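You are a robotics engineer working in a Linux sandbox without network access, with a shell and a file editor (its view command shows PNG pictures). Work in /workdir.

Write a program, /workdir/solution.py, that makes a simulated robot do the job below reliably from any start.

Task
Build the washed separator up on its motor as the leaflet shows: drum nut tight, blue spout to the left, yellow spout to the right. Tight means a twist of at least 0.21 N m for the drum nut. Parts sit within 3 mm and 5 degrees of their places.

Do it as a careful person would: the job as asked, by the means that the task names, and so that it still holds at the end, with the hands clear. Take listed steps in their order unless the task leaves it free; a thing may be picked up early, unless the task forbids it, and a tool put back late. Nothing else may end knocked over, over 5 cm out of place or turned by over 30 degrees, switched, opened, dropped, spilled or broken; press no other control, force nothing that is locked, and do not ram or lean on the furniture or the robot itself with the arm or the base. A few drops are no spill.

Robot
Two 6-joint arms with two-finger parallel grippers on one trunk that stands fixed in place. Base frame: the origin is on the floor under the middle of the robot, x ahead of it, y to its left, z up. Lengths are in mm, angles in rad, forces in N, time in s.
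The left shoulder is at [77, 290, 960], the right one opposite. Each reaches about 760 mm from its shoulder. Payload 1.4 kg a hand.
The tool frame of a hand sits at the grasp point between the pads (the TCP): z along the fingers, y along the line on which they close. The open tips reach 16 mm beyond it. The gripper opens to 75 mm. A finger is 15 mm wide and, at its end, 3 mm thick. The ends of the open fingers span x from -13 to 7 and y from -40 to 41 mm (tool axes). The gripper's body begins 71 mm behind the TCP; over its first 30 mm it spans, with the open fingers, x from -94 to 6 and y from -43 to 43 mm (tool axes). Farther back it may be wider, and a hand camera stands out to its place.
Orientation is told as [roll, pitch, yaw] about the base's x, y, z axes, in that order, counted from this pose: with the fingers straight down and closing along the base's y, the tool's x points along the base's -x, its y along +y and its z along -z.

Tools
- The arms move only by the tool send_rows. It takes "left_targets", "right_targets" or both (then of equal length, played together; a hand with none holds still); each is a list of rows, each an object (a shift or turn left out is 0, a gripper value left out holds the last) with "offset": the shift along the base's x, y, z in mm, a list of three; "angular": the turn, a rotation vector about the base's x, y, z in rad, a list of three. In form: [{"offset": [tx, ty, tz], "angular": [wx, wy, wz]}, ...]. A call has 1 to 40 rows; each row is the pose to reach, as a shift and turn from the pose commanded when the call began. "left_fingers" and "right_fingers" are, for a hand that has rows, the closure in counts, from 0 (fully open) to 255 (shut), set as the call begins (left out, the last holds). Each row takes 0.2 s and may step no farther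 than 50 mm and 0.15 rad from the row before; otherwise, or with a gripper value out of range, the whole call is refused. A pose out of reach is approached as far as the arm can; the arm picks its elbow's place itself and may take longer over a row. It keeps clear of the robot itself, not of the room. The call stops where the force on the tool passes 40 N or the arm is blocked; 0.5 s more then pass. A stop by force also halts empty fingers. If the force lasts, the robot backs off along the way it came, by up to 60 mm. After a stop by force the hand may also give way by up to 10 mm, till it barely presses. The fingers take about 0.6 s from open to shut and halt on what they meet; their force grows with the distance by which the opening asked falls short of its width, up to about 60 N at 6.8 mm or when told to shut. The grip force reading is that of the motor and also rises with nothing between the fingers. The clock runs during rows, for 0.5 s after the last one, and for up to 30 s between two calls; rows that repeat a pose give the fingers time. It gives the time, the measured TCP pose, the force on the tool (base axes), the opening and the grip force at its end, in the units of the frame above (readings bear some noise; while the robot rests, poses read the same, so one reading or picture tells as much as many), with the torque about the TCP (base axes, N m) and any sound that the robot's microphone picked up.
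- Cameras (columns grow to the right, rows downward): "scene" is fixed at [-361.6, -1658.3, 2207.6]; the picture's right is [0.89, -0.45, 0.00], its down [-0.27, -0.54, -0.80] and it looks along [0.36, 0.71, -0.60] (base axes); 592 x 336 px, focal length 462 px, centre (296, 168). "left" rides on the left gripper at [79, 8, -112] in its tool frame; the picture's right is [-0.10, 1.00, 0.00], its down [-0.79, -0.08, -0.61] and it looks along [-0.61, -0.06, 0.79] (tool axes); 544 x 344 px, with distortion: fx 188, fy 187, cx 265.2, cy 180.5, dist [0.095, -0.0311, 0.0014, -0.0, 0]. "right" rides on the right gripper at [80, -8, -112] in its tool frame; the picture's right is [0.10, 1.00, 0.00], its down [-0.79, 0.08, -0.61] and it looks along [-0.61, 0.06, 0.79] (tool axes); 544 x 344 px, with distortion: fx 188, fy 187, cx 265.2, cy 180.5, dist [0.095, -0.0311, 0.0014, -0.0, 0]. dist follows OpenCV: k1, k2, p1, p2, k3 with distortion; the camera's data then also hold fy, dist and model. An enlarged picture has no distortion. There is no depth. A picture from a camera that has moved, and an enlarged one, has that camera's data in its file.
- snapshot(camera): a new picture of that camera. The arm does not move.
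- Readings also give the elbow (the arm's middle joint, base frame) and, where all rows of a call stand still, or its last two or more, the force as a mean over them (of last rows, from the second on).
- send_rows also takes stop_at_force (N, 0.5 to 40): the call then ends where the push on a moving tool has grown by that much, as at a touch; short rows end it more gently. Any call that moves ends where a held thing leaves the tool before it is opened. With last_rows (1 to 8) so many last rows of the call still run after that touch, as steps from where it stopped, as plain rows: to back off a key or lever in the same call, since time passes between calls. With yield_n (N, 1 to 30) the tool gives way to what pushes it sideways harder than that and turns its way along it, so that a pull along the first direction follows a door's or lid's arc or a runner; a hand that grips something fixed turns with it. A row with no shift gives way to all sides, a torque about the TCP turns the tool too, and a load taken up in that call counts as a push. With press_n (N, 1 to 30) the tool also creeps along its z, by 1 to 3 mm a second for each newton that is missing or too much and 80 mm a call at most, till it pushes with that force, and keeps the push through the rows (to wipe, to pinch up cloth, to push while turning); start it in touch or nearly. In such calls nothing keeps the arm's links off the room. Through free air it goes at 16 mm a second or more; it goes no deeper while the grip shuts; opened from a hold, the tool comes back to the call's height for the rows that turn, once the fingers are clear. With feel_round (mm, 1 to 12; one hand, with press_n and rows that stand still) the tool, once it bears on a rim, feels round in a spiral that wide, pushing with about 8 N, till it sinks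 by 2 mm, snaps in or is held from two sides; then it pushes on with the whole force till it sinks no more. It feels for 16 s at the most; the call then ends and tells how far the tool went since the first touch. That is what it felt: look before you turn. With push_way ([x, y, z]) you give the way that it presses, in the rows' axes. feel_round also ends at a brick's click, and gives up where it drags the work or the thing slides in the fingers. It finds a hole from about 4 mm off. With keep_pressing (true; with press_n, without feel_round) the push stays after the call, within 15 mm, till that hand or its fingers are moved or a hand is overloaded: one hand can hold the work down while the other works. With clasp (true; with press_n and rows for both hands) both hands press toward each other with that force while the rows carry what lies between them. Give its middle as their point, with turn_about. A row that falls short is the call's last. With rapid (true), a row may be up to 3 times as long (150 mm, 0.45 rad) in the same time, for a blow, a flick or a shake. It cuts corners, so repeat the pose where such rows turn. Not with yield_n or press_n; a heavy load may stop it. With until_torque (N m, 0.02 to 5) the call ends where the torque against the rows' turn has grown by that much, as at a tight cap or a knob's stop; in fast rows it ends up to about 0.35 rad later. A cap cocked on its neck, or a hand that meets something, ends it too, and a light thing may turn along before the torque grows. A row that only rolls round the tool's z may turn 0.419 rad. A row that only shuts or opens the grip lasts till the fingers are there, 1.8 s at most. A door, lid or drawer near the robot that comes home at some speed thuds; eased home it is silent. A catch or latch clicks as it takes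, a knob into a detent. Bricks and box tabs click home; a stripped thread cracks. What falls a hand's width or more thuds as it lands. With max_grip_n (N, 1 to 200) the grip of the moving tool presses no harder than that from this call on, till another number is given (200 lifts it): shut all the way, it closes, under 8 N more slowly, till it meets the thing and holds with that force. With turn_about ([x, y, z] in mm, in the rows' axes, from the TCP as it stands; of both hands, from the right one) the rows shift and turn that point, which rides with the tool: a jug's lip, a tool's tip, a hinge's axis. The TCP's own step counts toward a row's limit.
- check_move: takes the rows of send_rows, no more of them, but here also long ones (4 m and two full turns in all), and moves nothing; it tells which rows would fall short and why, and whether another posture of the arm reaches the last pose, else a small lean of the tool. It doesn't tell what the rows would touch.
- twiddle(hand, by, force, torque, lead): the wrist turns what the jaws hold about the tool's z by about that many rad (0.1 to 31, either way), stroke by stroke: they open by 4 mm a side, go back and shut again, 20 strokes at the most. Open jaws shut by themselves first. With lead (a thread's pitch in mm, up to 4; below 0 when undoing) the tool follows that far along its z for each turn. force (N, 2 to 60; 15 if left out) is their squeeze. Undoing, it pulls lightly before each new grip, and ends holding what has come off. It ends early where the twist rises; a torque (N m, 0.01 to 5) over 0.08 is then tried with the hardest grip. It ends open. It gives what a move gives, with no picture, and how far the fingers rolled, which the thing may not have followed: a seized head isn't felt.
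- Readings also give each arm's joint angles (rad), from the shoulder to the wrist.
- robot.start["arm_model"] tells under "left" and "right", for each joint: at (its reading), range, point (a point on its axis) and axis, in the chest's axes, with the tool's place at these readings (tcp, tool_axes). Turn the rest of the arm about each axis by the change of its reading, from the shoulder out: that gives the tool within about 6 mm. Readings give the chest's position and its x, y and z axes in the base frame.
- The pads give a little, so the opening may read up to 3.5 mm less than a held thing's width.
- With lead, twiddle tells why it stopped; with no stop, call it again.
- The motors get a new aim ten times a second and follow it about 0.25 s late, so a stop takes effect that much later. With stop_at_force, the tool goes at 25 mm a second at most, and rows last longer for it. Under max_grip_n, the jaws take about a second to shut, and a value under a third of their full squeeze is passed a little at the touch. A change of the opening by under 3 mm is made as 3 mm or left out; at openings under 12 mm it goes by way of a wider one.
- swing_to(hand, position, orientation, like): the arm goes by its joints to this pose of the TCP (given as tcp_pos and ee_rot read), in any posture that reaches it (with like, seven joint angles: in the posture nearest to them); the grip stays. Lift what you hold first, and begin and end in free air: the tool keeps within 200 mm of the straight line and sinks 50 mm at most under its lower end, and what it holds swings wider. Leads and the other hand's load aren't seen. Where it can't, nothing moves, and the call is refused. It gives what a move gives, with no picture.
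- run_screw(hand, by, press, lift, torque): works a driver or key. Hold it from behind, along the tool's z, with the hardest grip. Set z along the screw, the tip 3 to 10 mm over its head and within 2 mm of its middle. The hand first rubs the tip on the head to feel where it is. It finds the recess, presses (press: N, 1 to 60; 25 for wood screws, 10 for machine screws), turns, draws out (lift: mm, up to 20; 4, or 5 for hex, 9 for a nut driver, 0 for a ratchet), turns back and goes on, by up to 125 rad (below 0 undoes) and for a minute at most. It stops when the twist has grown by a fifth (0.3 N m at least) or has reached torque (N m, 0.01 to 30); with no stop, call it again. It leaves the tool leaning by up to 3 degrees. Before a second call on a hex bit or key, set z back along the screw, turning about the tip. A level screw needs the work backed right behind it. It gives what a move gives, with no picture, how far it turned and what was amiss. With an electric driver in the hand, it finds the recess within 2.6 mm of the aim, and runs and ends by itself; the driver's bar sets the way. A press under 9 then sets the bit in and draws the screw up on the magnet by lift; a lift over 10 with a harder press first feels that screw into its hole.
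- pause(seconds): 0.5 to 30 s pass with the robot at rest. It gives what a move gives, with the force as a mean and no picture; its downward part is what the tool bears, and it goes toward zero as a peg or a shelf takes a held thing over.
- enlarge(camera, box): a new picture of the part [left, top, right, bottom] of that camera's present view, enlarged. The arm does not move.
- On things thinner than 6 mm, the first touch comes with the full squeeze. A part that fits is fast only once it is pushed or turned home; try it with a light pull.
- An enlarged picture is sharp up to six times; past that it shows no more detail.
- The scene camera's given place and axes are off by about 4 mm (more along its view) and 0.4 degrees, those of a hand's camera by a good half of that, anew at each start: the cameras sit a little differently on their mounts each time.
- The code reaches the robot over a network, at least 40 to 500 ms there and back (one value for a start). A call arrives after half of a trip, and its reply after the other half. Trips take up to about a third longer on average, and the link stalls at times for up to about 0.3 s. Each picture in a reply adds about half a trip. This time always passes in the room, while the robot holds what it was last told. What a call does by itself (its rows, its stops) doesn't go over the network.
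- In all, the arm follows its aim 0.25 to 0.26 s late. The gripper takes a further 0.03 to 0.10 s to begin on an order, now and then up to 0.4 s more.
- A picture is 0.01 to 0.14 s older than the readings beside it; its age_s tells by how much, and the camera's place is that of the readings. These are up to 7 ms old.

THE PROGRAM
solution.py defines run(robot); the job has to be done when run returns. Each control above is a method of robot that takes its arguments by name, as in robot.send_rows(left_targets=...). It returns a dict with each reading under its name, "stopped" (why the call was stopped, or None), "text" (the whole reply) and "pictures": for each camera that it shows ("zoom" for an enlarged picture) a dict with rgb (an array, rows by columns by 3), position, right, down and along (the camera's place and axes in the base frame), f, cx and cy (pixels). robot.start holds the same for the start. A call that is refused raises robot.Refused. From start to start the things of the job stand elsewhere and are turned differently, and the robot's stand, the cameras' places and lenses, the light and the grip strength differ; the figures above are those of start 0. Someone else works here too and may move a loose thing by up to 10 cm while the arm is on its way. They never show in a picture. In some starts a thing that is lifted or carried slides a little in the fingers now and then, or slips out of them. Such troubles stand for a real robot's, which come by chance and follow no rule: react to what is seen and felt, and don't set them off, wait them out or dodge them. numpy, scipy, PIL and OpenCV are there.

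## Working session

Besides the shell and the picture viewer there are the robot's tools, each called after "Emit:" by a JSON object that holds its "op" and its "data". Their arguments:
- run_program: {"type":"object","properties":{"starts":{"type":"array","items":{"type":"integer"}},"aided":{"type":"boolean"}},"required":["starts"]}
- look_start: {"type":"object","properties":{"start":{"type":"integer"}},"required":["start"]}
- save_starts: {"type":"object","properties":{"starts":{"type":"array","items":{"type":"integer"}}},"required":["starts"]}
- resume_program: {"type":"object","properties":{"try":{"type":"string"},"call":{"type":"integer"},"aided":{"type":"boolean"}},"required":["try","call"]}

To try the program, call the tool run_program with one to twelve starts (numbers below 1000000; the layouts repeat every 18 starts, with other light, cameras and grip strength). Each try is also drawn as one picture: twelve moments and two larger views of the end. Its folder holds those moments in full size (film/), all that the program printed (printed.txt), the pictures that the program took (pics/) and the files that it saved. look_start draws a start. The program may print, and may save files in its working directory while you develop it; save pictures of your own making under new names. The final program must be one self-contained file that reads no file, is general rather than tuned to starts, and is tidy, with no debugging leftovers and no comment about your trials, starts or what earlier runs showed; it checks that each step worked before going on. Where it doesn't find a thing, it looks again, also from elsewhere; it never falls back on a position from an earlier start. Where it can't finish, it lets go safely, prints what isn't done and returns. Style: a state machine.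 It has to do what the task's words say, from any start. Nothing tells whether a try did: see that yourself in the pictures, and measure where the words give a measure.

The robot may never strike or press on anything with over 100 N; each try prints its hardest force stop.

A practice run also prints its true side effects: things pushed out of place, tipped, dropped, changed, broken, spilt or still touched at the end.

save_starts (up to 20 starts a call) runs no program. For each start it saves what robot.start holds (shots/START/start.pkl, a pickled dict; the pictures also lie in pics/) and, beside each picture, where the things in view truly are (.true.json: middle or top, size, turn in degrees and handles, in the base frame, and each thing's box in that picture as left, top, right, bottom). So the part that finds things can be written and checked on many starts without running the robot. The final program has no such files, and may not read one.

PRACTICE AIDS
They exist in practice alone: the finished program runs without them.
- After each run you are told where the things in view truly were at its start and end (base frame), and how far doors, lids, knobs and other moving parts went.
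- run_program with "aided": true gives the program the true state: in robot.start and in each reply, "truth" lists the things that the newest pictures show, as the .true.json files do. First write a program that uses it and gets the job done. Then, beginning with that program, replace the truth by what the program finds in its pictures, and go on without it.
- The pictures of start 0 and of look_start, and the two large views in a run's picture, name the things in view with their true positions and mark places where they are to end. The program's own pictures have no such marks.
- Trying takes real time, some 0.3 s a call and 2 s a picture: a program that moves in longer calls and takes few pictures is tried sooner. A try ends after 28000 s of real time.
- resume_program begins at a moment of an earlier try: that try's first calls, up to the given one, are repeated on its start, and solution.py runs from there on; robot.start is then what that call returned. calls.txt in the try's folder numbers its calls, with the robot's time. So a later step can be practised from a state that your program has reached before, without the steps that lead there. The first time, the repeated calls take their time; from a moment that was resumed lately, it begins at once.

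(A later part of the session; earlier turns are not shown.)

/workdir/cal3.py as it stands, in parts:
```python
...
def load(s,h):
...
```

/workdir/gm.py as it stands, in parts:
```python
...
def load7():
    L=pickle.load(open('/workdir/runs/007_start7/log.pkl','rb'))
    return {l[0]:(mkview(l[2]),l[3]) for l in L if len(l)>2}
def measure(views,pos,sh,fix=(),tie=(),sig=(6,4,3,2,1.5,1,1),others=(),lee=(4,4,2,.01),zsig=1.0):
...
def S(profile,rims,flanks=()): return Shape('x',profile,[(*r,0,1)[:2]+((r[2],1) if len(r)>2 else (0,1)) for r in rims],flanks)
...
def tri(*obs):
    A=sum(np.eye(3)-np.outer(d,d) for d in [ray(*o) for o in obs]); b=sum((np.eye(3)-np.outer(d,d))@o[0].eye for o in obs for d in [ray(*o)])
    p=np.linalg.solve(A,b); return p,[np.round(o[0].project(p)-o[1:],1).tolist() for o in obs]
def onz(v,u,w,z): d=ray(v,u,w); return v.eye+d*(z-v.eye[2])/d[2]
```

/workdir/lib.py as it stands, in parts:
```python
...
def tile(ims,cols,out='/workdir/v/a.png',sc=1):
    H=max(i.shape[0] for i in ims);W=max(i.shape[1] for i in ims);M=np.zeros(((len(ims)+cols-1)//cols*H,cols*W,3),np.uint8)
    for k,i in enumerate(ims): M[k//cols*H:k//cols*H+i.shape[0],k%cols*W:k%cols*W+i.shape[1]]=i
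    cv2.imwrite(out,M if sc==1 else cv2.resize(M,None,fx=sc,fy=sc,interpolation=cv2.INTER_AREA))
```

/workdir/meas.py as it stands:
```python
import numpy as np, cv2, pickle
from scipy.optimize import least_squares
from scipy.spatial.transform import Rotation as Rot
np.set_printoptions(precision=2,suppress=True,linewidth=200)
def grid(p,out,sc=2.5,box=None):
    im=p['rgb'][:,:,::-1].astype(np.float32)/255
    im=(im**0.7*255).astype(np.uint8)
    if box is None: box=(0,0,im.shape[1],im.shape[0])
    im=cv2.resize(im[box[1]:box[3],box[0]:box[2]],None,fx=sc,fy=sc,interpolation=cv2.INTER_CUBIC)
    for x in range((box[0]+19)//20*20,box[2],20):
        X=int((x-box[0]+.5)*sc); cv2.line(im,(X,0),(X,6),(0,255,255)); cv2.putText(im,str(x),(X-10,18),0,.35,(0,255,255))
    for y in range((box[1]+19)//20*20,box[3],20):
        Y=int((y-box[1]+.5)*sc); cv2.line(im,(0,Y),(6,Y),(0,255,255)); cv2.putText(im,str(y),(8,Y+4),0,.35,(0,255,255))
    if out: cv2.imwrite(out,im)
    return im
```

View /workdir/v/a.png

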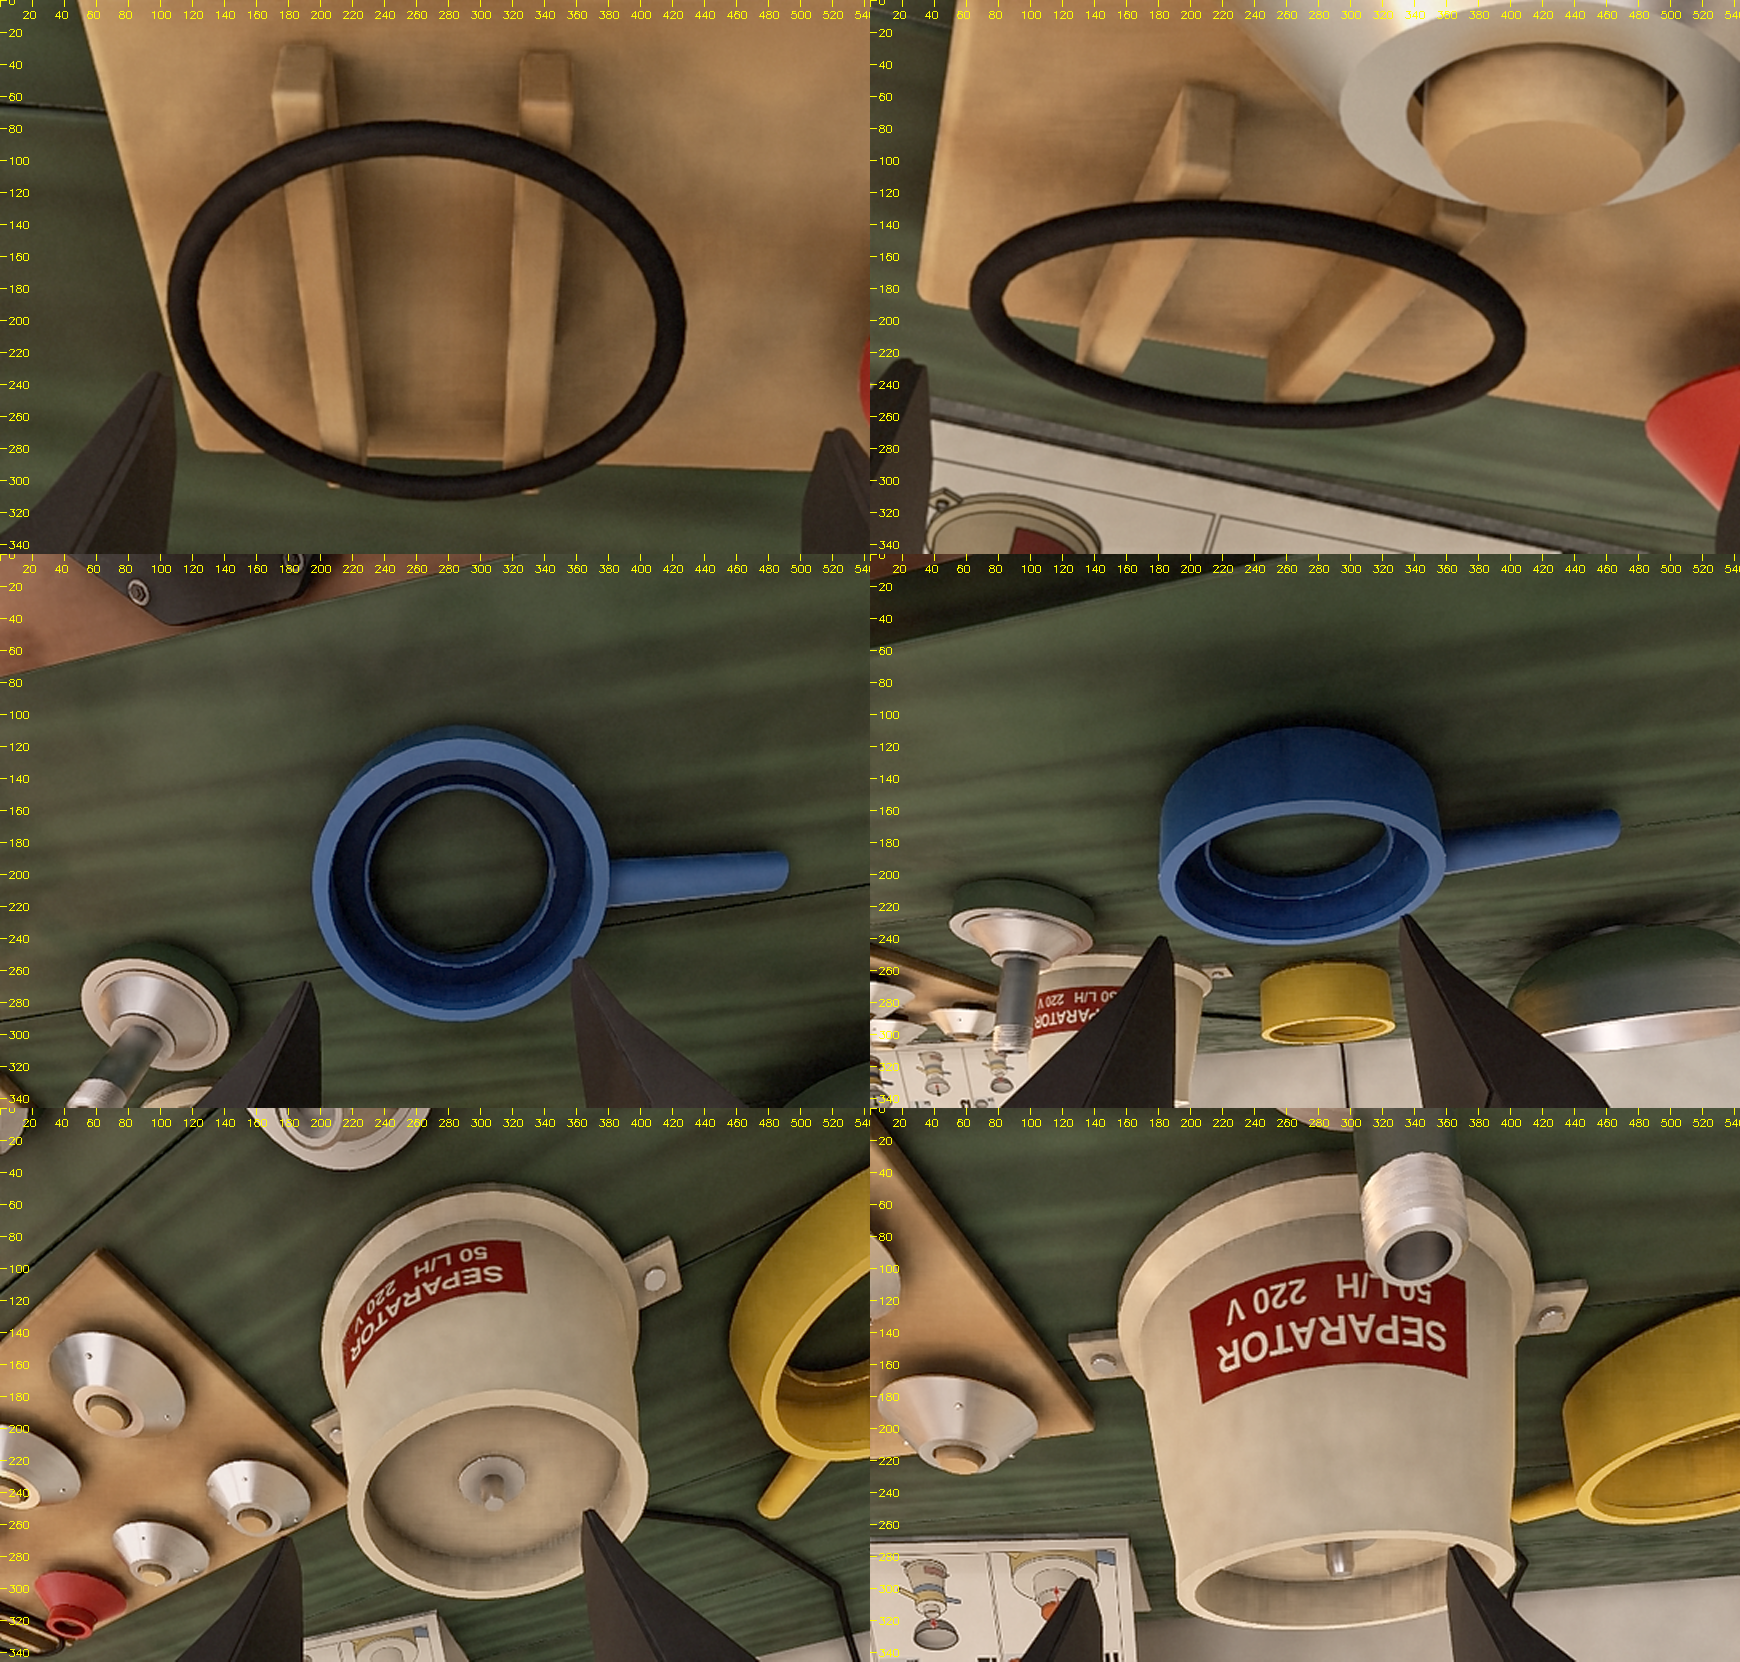

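```bash
cd /workdir && python3 - <<'EOF'
exec(open('/workdir/gm.py').read())
V=load7()
P=lambda n,x,y:(V[n][0],(x%870)/1.6-.5,(y%554)/1.6-.5)
print('ring',V['ring0'][1])
print('board corner',tri(P('ring0',198,449),P('ring1',918,298)))
print('rail foot',tri(P('ring0',305,41),P('ring1',1209,85)),'top',tri(P('ring0',298,100),P('ring1',1198,182)), onz(*P('ring0',546,104),750),onz(*P('ring0',272,100),750),onz(*P('ring0',322,100),750))
print('tube end',tri(P('blue0',785,870),P('blue1',1617,827)),V['blue0'][1]); 
for n,x,y in[('blue0',780,851),('blue0',780,890),('blue0',612,859),('blue0',612,907)]: print(onz(*P(n,x,y),742),end=' ')
print('\nlugs',tri(P('motor0',655,1279),P('motor1',1551,1318)),tri(P('motor0',336,1435),P('motor1',1102,1361)))
print('lug corner',tri(P('motor0',683,1290),P('motor1',1584,1325)),onz(*P('motor1',1587,1289),734),onz(*P('motor1',1070,1344),734),onz(*P('motor1',1074,1372),734))
print('label',tri(P('motor0',520,1242),P('motor1',1467,1295)),tri(P('motor0',527,1292),P('motor1',1467,1377)),tri(P('motor0',347,1385),P('motor1',1201,1402)))
print('pin',tri(P('motor0',494,1504),P('motor1',1343,1576)))
print('yellow end',tri(P('motor0',768,1514),(V['yellow0'][0],248,334),(V['yellow1'][0],112,299)))
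ims=[]
def go(name,names,sh,fix=(),tie=(),dz=0,pos=None,**k):
    print(name); r=measure([V[n][0] for n in names],(V[names[0]][1] if pos is None else np.array(pos,float))+dz*UP,sh,fix,tie,**k); ims.extend(r[0]); return r[1]
go('motor',['motor0','motor1','spindle0'],S([(0,0),(76,0),(76,10),(67,10),(58,86),(58,106),(52,106),(52,86),(14,86),(14,87.5),(5,87.5),(4,100),(0,100)],[(58,106),(52,106),(13.6,87.5),(76,0),(76,10),(52,86),(67,10),(3.7,100)]),[(0,0),(0,1)],[(0,1,1),(1,5,0),(3,4,0),(4,6,1)],lee=(2,2,1,.01),pos=(545.2,102,730),sig=(3,2,1.5,1,1))
go('base',['base0','base1'],S([(0,0),(35,0),(35,12.8),(30,12.8),(30,13.9),(26.45,13.9),(14.8,28.2),(8.5,28.2),(8.5,81),(6.9,83),(5,83),(5,40),(0,40)],[(35,12.8),(29.95,13.9),(26.45,13.9),(14.8,28.2),(8.5,28.2),(6.9,83),(5,83),(35,0),(29.95,12.8)]),[(0,0),(5,1)],[(1,2,1),(3,4,1),(5,6,1),(0,7,0),(1,8,0),(0,8,1)],sig=(3,2,1.5,1,1))
go('disc',['disc0'],S([(29,0),(14.5,16.5),(9.67,16.5),(9.67,15.5),(14,15.5),(27.7,0)],[(29,0),(14.5,16.5),(9.67,16.5)]),[(0,0),(0,1)],[(1,2,1)],sig=(3,2,1.5,1,1))
go('blue',['blue0','blue1'],S([(40,0),(51,0),(51,6),(58,6),(58,34),(52,34),(52,8),(41,8),(41,14),(40,14)],[(58,34),(51.9,34),(39.5,14),(41,14),(58,6),(51.9,8)]),[(0,0),(0,1)],[(0,1,1),(2,3,1),(0,4,0),(1,5,0)],sig=(3,2,1.5,1,1))
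tile(ims,4,sc=.8)
EOF
```

```text
ring [ 565. -308.  750.]
board corner (array([ 607.74, -345.69,  738.8 ]), [[-0.5, 0.3], [0.6, -0.3]])
rail foot (array([ 530.4 , -324.74,  739.72]), [[-1.3, 0.8], [1.6, -0.6]]) top (array([ 531.08, -324.61,  750.06]), [[-2.6, 1.7], [3.1, -1.3]]) [ 528.55 -296.72  750.  ] [ 531.02 -327.03  750.  ] [ 530.47 -321.48  750.  ]
tube end (array([388.42, 411.69, 742.88]), [[0.4, -0.1], [-0.4, 0.0]]) [372. 275. 730.]
[379.99 408.13 742.  ] [397.93 411.88 742.  ] [371.1  339.47 742.  ] [393.1  339.98 742.  ] 
lugs (array([544.22, 187.21, 737.79]), [[0.3, -0.4], [-0.4, 0.3]]) (array([543.99,  16.46, 736.18]), [[0.5, -0.6], [-0.8, 0.7]])
lug corner (array([553.34, 199.41, 737.73]), [[3.3, -4.6], [-5.3, 3.3]]) [534.88 197.89 734.  ] [534.2    7.83 734.  ] [551.6    3.14 734.  ]
label (array([488.38, 143.24, 765.68]), [[-0.3, 0.5], [0.6, -0.4]]) (array([493.83, 141.14, 788.87]), [[0.1, -0.2], [-0.2, 0.1]]) (array([493.89,  63.15, 787.7 ]), [[-0.7, 0.8], [1.1, -0.9]])
pin (array([543.03, 102.34, 831.01]), [[0.2, -0.2], [-0.3, 0.2]])
yellow end (array([739.44, 219.2 , 735.79]), [[-1.1, 0.0], [0.2, 0.0], [0.9, 0.5]])
motor
  58.00,106.00 (264/431); 51.89,105.99 (259/405); 13.68,87.57 (97/110); 76.09,0.73 (102/174); 76.10,8.70 (173/283); 51.90,85.92 (130/197); 66.85,8.70 (42/180); 3.74,99.99 (41/46)
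  tilt [[0.0, -0.1], [0.1, -0.2], [0.0, -0.1]] [[0.0, -0.2, -0.7], [-0.3, 0.5, -0.2], [-0.1, -0.7, -0.5]]
base
  35.00,17.01 (231/231); 29.78,17.22 (142/187); 26.40,17.23 (91/141); 14.47,33.07 (85/87); 9.01,33.07 (26/28); 6.87,83.00 (24/52); 5.22,83.00 (17/37); 35.00,0.90 (90/111); 29.77,17.02 (106/109)
  tilt [[0.1, -0.1], [-0.0, -0.1]] [[0.1, 0.4, 1.1], [-0.3, -0.3, 0.9]]
disc
  29.00,0.00 (91/91); 14.59,16.35 (91/124); 9.71,16.34 (63/82)
  tilt [[0.0, 0.0]] [[2.2, -0.6, 0.7]]
blue
  58.00,34.00 (242/255); 51.85,34.00 (222/227); 40.11,14.94 (122/139); 40.12,14.94 (125/142); 58.00,5.88 (83/86); 51.85,7.42 (74/120)
  tilt [[-0.1, -0.0], [0.1, -0.2]] [[-2.1, -0.3, 0.4], [-2.4, -0.6, 1.1]]
```

View /workdir/v/a.png

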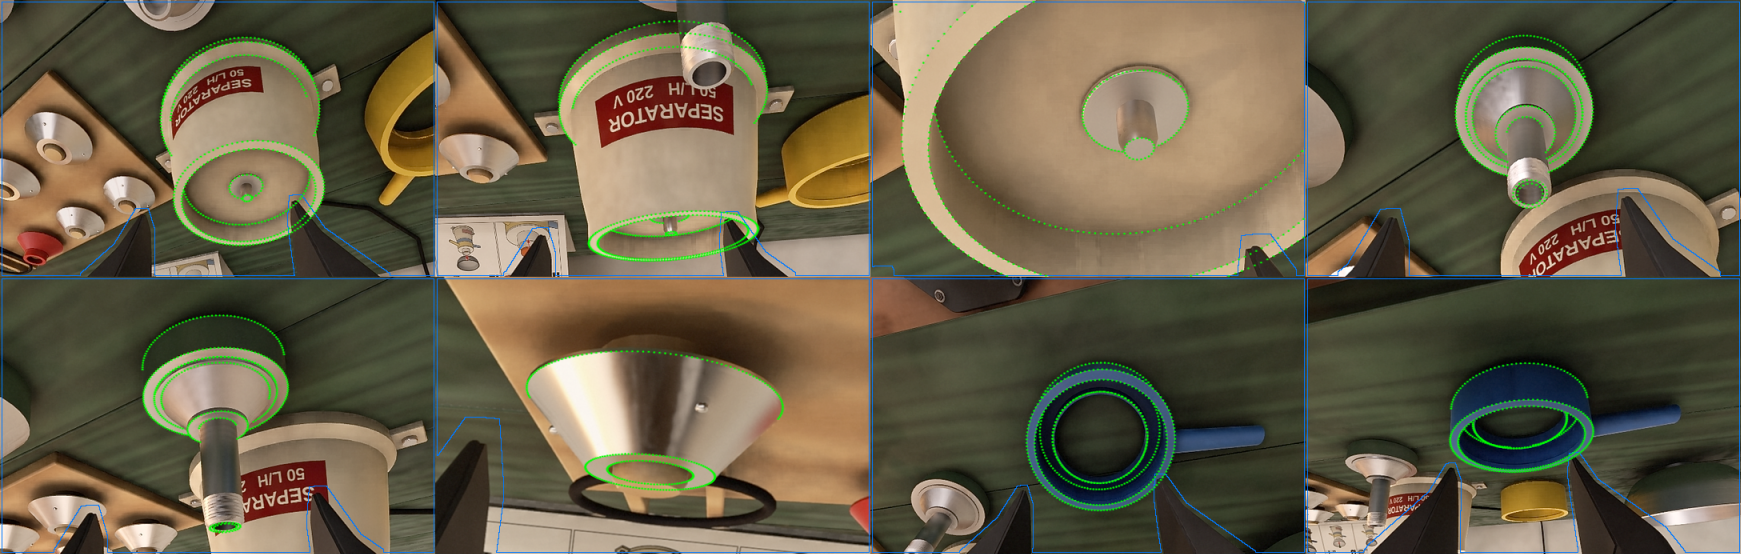

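```bash
cd /workdir && python3 - <<'EOF'
exec(open('/workdir/gm.py').read())
from meas import grid as G
V=load7()
ims=[G({'rgb':V[n][0].rgb},None,3,(160,30,380,330)) for n in('base0','base1')]
def go(name,names,sh,fix=(),tie=(),dz=0,pos=None,**k):
    print(name); r=measure([V[n][0] for n in names],(V[names[0]][1] if pos is None else np.array(pos,float))+dz*UP,sh,fix,tie,**k); return r
for top in (81,83):
  r=go('base',['base0','base1'],S([(0,0),(35,0),(35,17),(30,17),(30,18.5),(26.45,18.5),(14.8,33),(8.5,33),(8.5,81),(6.9,83),(5,83),(5,40),(0,40)],[(35,17),(29.95,18.5),(26.45,18.5),(14.8,33),(8.5,33),(7.2,top),(6,top),(35,0),(29.95,17)]),[(0,0),(7,1)],[(1,2,1),(3,4,1),(5,6,1),(0,7,0),(1,8,0),(0,8,1)],sig=(2,1.5,1,1))
ims.append(cv2.resize(r[0][1][30:330,160:380],None,fx=3,fy=3))
tile(ims,3,sc=.85)
EOF
```

```text
base
  35.00,16.26 (229/229); 29.65,17.73 (98/187); 26.51,17.72 (123/140); 14.47,32.40 (85/87); 8.95,32.40 (26/28); 7.34,81.54 (11/17); 6.07,81.54 (5/5); 35.00,0.00 (96/111); 29.66,16.25 (83/83)
  tilt [[0.0, -0.0], [-0.0, -0.1]] [[0.2, 0.3, 1.4], [0.0, -0.5, 1.5]]
base
  35.00,16.27 (229/229); 29.65,17.74 (99/187); 26.50,17.72 (126/140); 14.48,32.42 (85/87); 8.97,32.42 (26/28); 7.44,81.73 (38/54); 5.86,81.73 (43/44); 35.00,0.00 (96/111); 29.66,16.27 (83/83)
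  tilt [[-0.0, -0.1], [-0.1, -0.1]] [[0.2, 0.4, 1.4], [0.1, -0.5, 1.4]]
```

View /workdir/v/a.png

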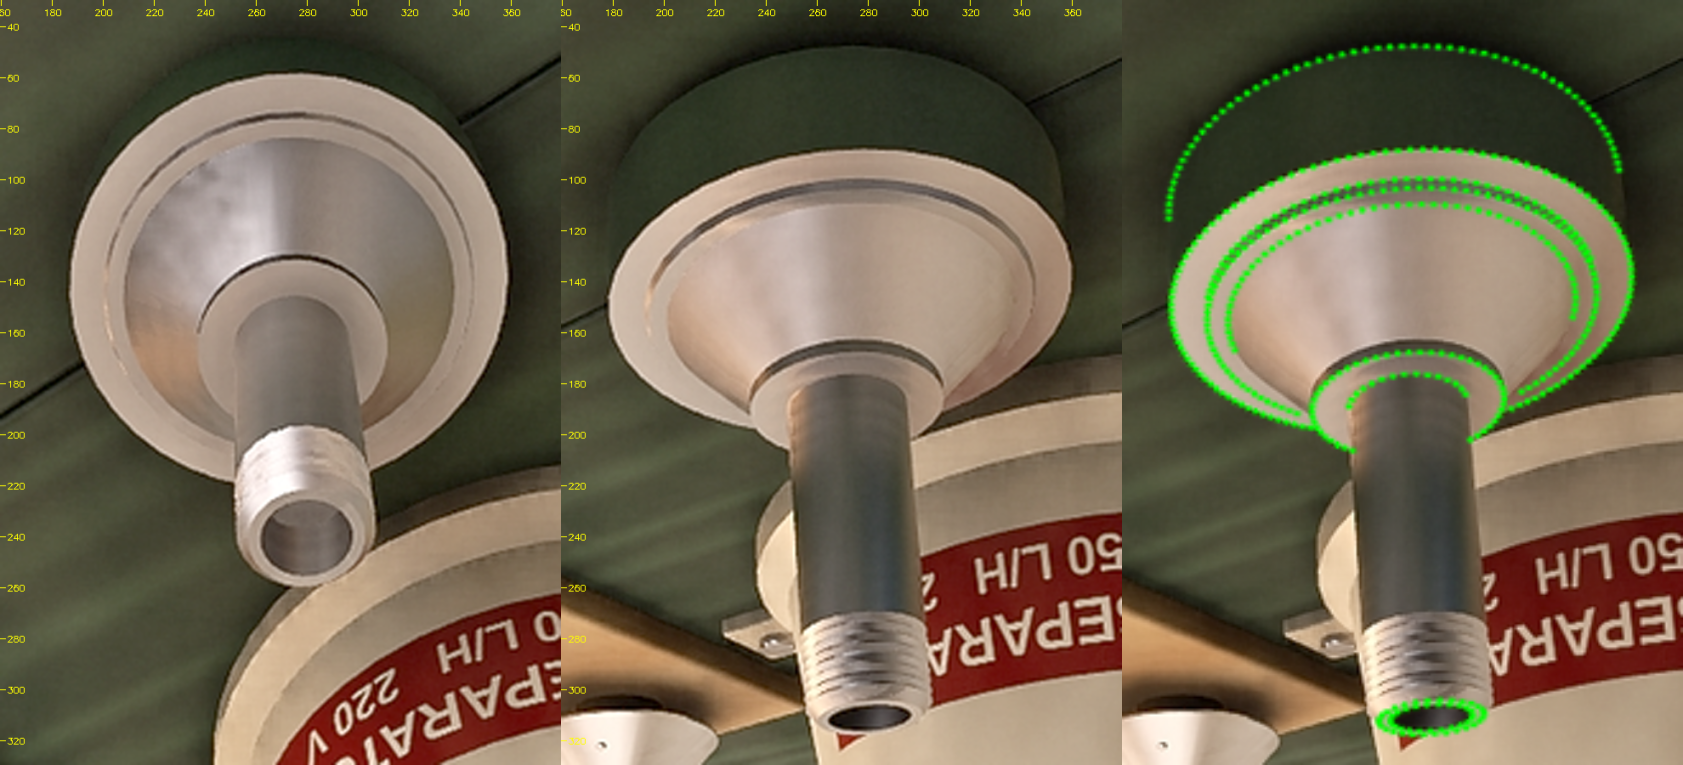

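```bash
cd /workdir && ls shots/3 shots/3/pics && python3 - <<'EOF'
exec(open('/workdir/gm.py').read())
import json,collections
D=collections.defaultdict(list); ims=[]
for s in range(18):
    for cam in('left','right'):
        f=glob.glob(f'shots/{s}/pics/*{cam}.png')[0]; im=cv2.imread(f); T=json.load(open(f[:-4]+'.true.json')); T=T if isinstance(T,list) else T['things']
        if cam=='left' and s<12 or s<12 and s%3==0: ims.append(im)
        hsv=cv2.cvtColor(cv2.GaussianBlur(im,(0,0),.7).astype(np.float32)/255,cv2.COLOR_BGR2HSV)
        for t in T:
            l,tp,r,b=[int(x) for x in t['box']]; c=hsv[max(tp,0):b,max(l,0):r].reshape(-1,3)
            if len(c)<80: continue
            n=t['name']; key=c[:,1]*np.minimum(c[:,2],.3) if n in('float','milk plug','dividing disc') or 'spout' in n else c[:,2]
            if n=='milk plug': key=key*(abs(c[:,0]-130)<40)
            k=np.argsort(-key)[len(c)//30:len(c)//8]; m=c[k]; m[:,0]=(m[:,0]+40)%360-40
            D[n].append(np.median(m,0))
        c=hsv[10:120,150:400].reshape(-1,3); D['table'].append(np.median(c,0))
for n,v in D.items():
    v=np.array(v); print(n,len(v),'H',np.percentile(v[:,0],[0,15,50,85,100]).round(),'S',np.percentile(v[:,1],[0,15,50,85,100]),'V',np.percentile(v[:,2],[0,15,50,85,100]))
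tile(ims,4,sc=.7)
EOF
```

```text
shots/3:
pics
start.pkl

shots/3/pics:
000_left.json
000_left.png
000_left.true.json
000_right.json
000_right.png
000_right.true.json
000_scene.json
000_scene.png
000_scene.true.jsonTraceback (most recent call last):
  File "<stdin>", line 10, in <module>
KeyError: 'box'
```

View /workdir/v/a.png

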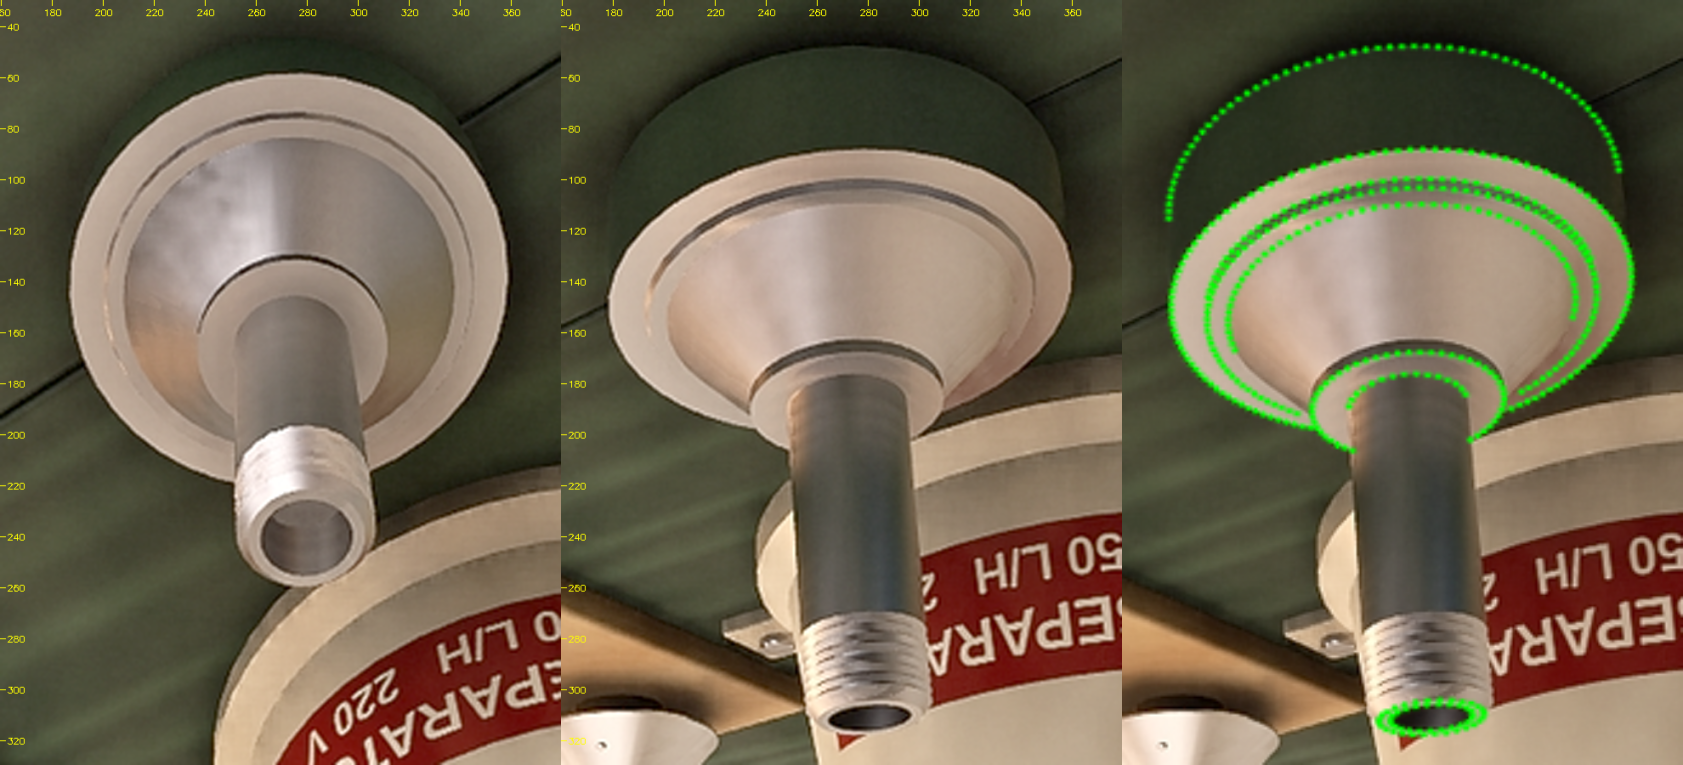

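```bash
cd /workdir && python3 - <<'EOF'
exec(open('/workdir/gm.py').read())
import json,collections
D=collections.defaultdict(list); ims=[]
for s in range(18):
    for cam in('left','right'):
        f=glob.glob(f'shots/{s}/pics/*{cam}.png')[0]; im=cv2.imread(f); T=json.load(open(f[:-4]+'.true.json')); T=T if isinstance(T,list) else T['things']
        if cam=='left' and s<12 or s<12 and s%3==0: ims.append(im)
        hsv=cv2.cvtColor(cv2.GaussianBlur(im,(0,0),.7).astype(np.float32)/255,cv2.COLOR_BGR2HSV)
        for t in T:
            if 'box' not in t: continue
            l,tp,r,b=[int(x) for x in t['box']]; c=hsv[max(tp,0):b,max(l,0):r].reshape(-1,3)
            if len(c)<80: continue
            n=t['name']; key=c[:,1]*np.minimum(c[:,2],.3) if n in('float','milk plug','dividing disc') or 'spout' in n else c[:,2]
            if n=='milk plug': key=key*(abs(c[:,0]-130)<40)
            k=np.argsort(-key)[len(c)//30:len(c)//8]; m=c[k]; m[:,0]=(m[:,0]+40)%360-40
            D[n].append(np.median(m,0))
        c=hsv[10:120,150:400].reshape(-1,3); D['table'].append(np.median(c,0))
for n,v in D.items():
    v=np.array(v); print(n,len(v),'H',np.percentile(v[:,0],[0,15,50,85,100]).round(),'S',np.percentile(v[:,1],[0,15,50,85,100]),'V',np.percentile(v[:,2],[0,15,50,85,100]))
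tile(ims,4,'/workdir/v/c.png',sc=.7)
EOF
```

```text
drum base 33 H [25. 30. 37. 45. 65.] S [0.03 0.08 0.15 0.23 0.34] V [0.38 0.5  0.59 0.72 0.76]
rubber ring 33 H [23. 30. 32. 34. 43.] S [0.24 0.49 0.53 0.56 0.6 ] V [0.41 0.46 0.53 0.59 0.68]
cone disc 178 H [  7.  29.  38.  60. 235.] S [0.   0.02 0.05 0.13 0.51] V [0.49 0.79 0.9  0.98 1.  ]
dividing disc 26 H [3. 4. 4. 5. 6.] S [0.8  0.85 0.88 0.9  0.91] V [0.42 0.44 0.54 0.63 0.72]
drum cover 35 H [ 10.  28.  38.  48. 220.] S [0.01 0.05 0.15 0.21 0.28] V [0.28 0.55 0.67 0.79 0.91]
skim milk spout 28 H [213. 214. 215. 217. 219.] S [0.55 0.59 0.66 0.8  0.81] V [0.12 0.25 0.32 0.38 0.44]
cream spout 36 H [32. 37. 40. 42. 55.] S [0.47 0.81 0.89 0.92 0.94] V [0.35 0.39 0.46 0.56 0.76]
float chamber 21 H [29. 38. 41. 53. 79.] S [0.01 0.07 0.14 0.22 0.23] V [0.53 0.69 0.78 0.87 1.  ]
float 35 H [ 18.  19.  20.  22. 183.] S [0.28 0.86 0.88 0.91 0.94] V [0.29 0.46 0.56 0.67 0.74]
milk bowl 31 H [ 25.  33.  42.  89. 225.] S [0.02 0.06 0.15 0.27 0.67] V [0.18 0.43 0.61 0.73 0.85]
milk plug 36 H [ 31. 111. 123. 129. 133.] S [0.27 0.53 0.58 0.62 0.78] V [0.11 0.24 0.32 0.38 0.42]
table 36 H [ 20.  22.  29.  78. 102.] S [0.31 0.38 0.55 0.63 0.65] V [0.1  0.15 0.2  0.26 0.34]
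```

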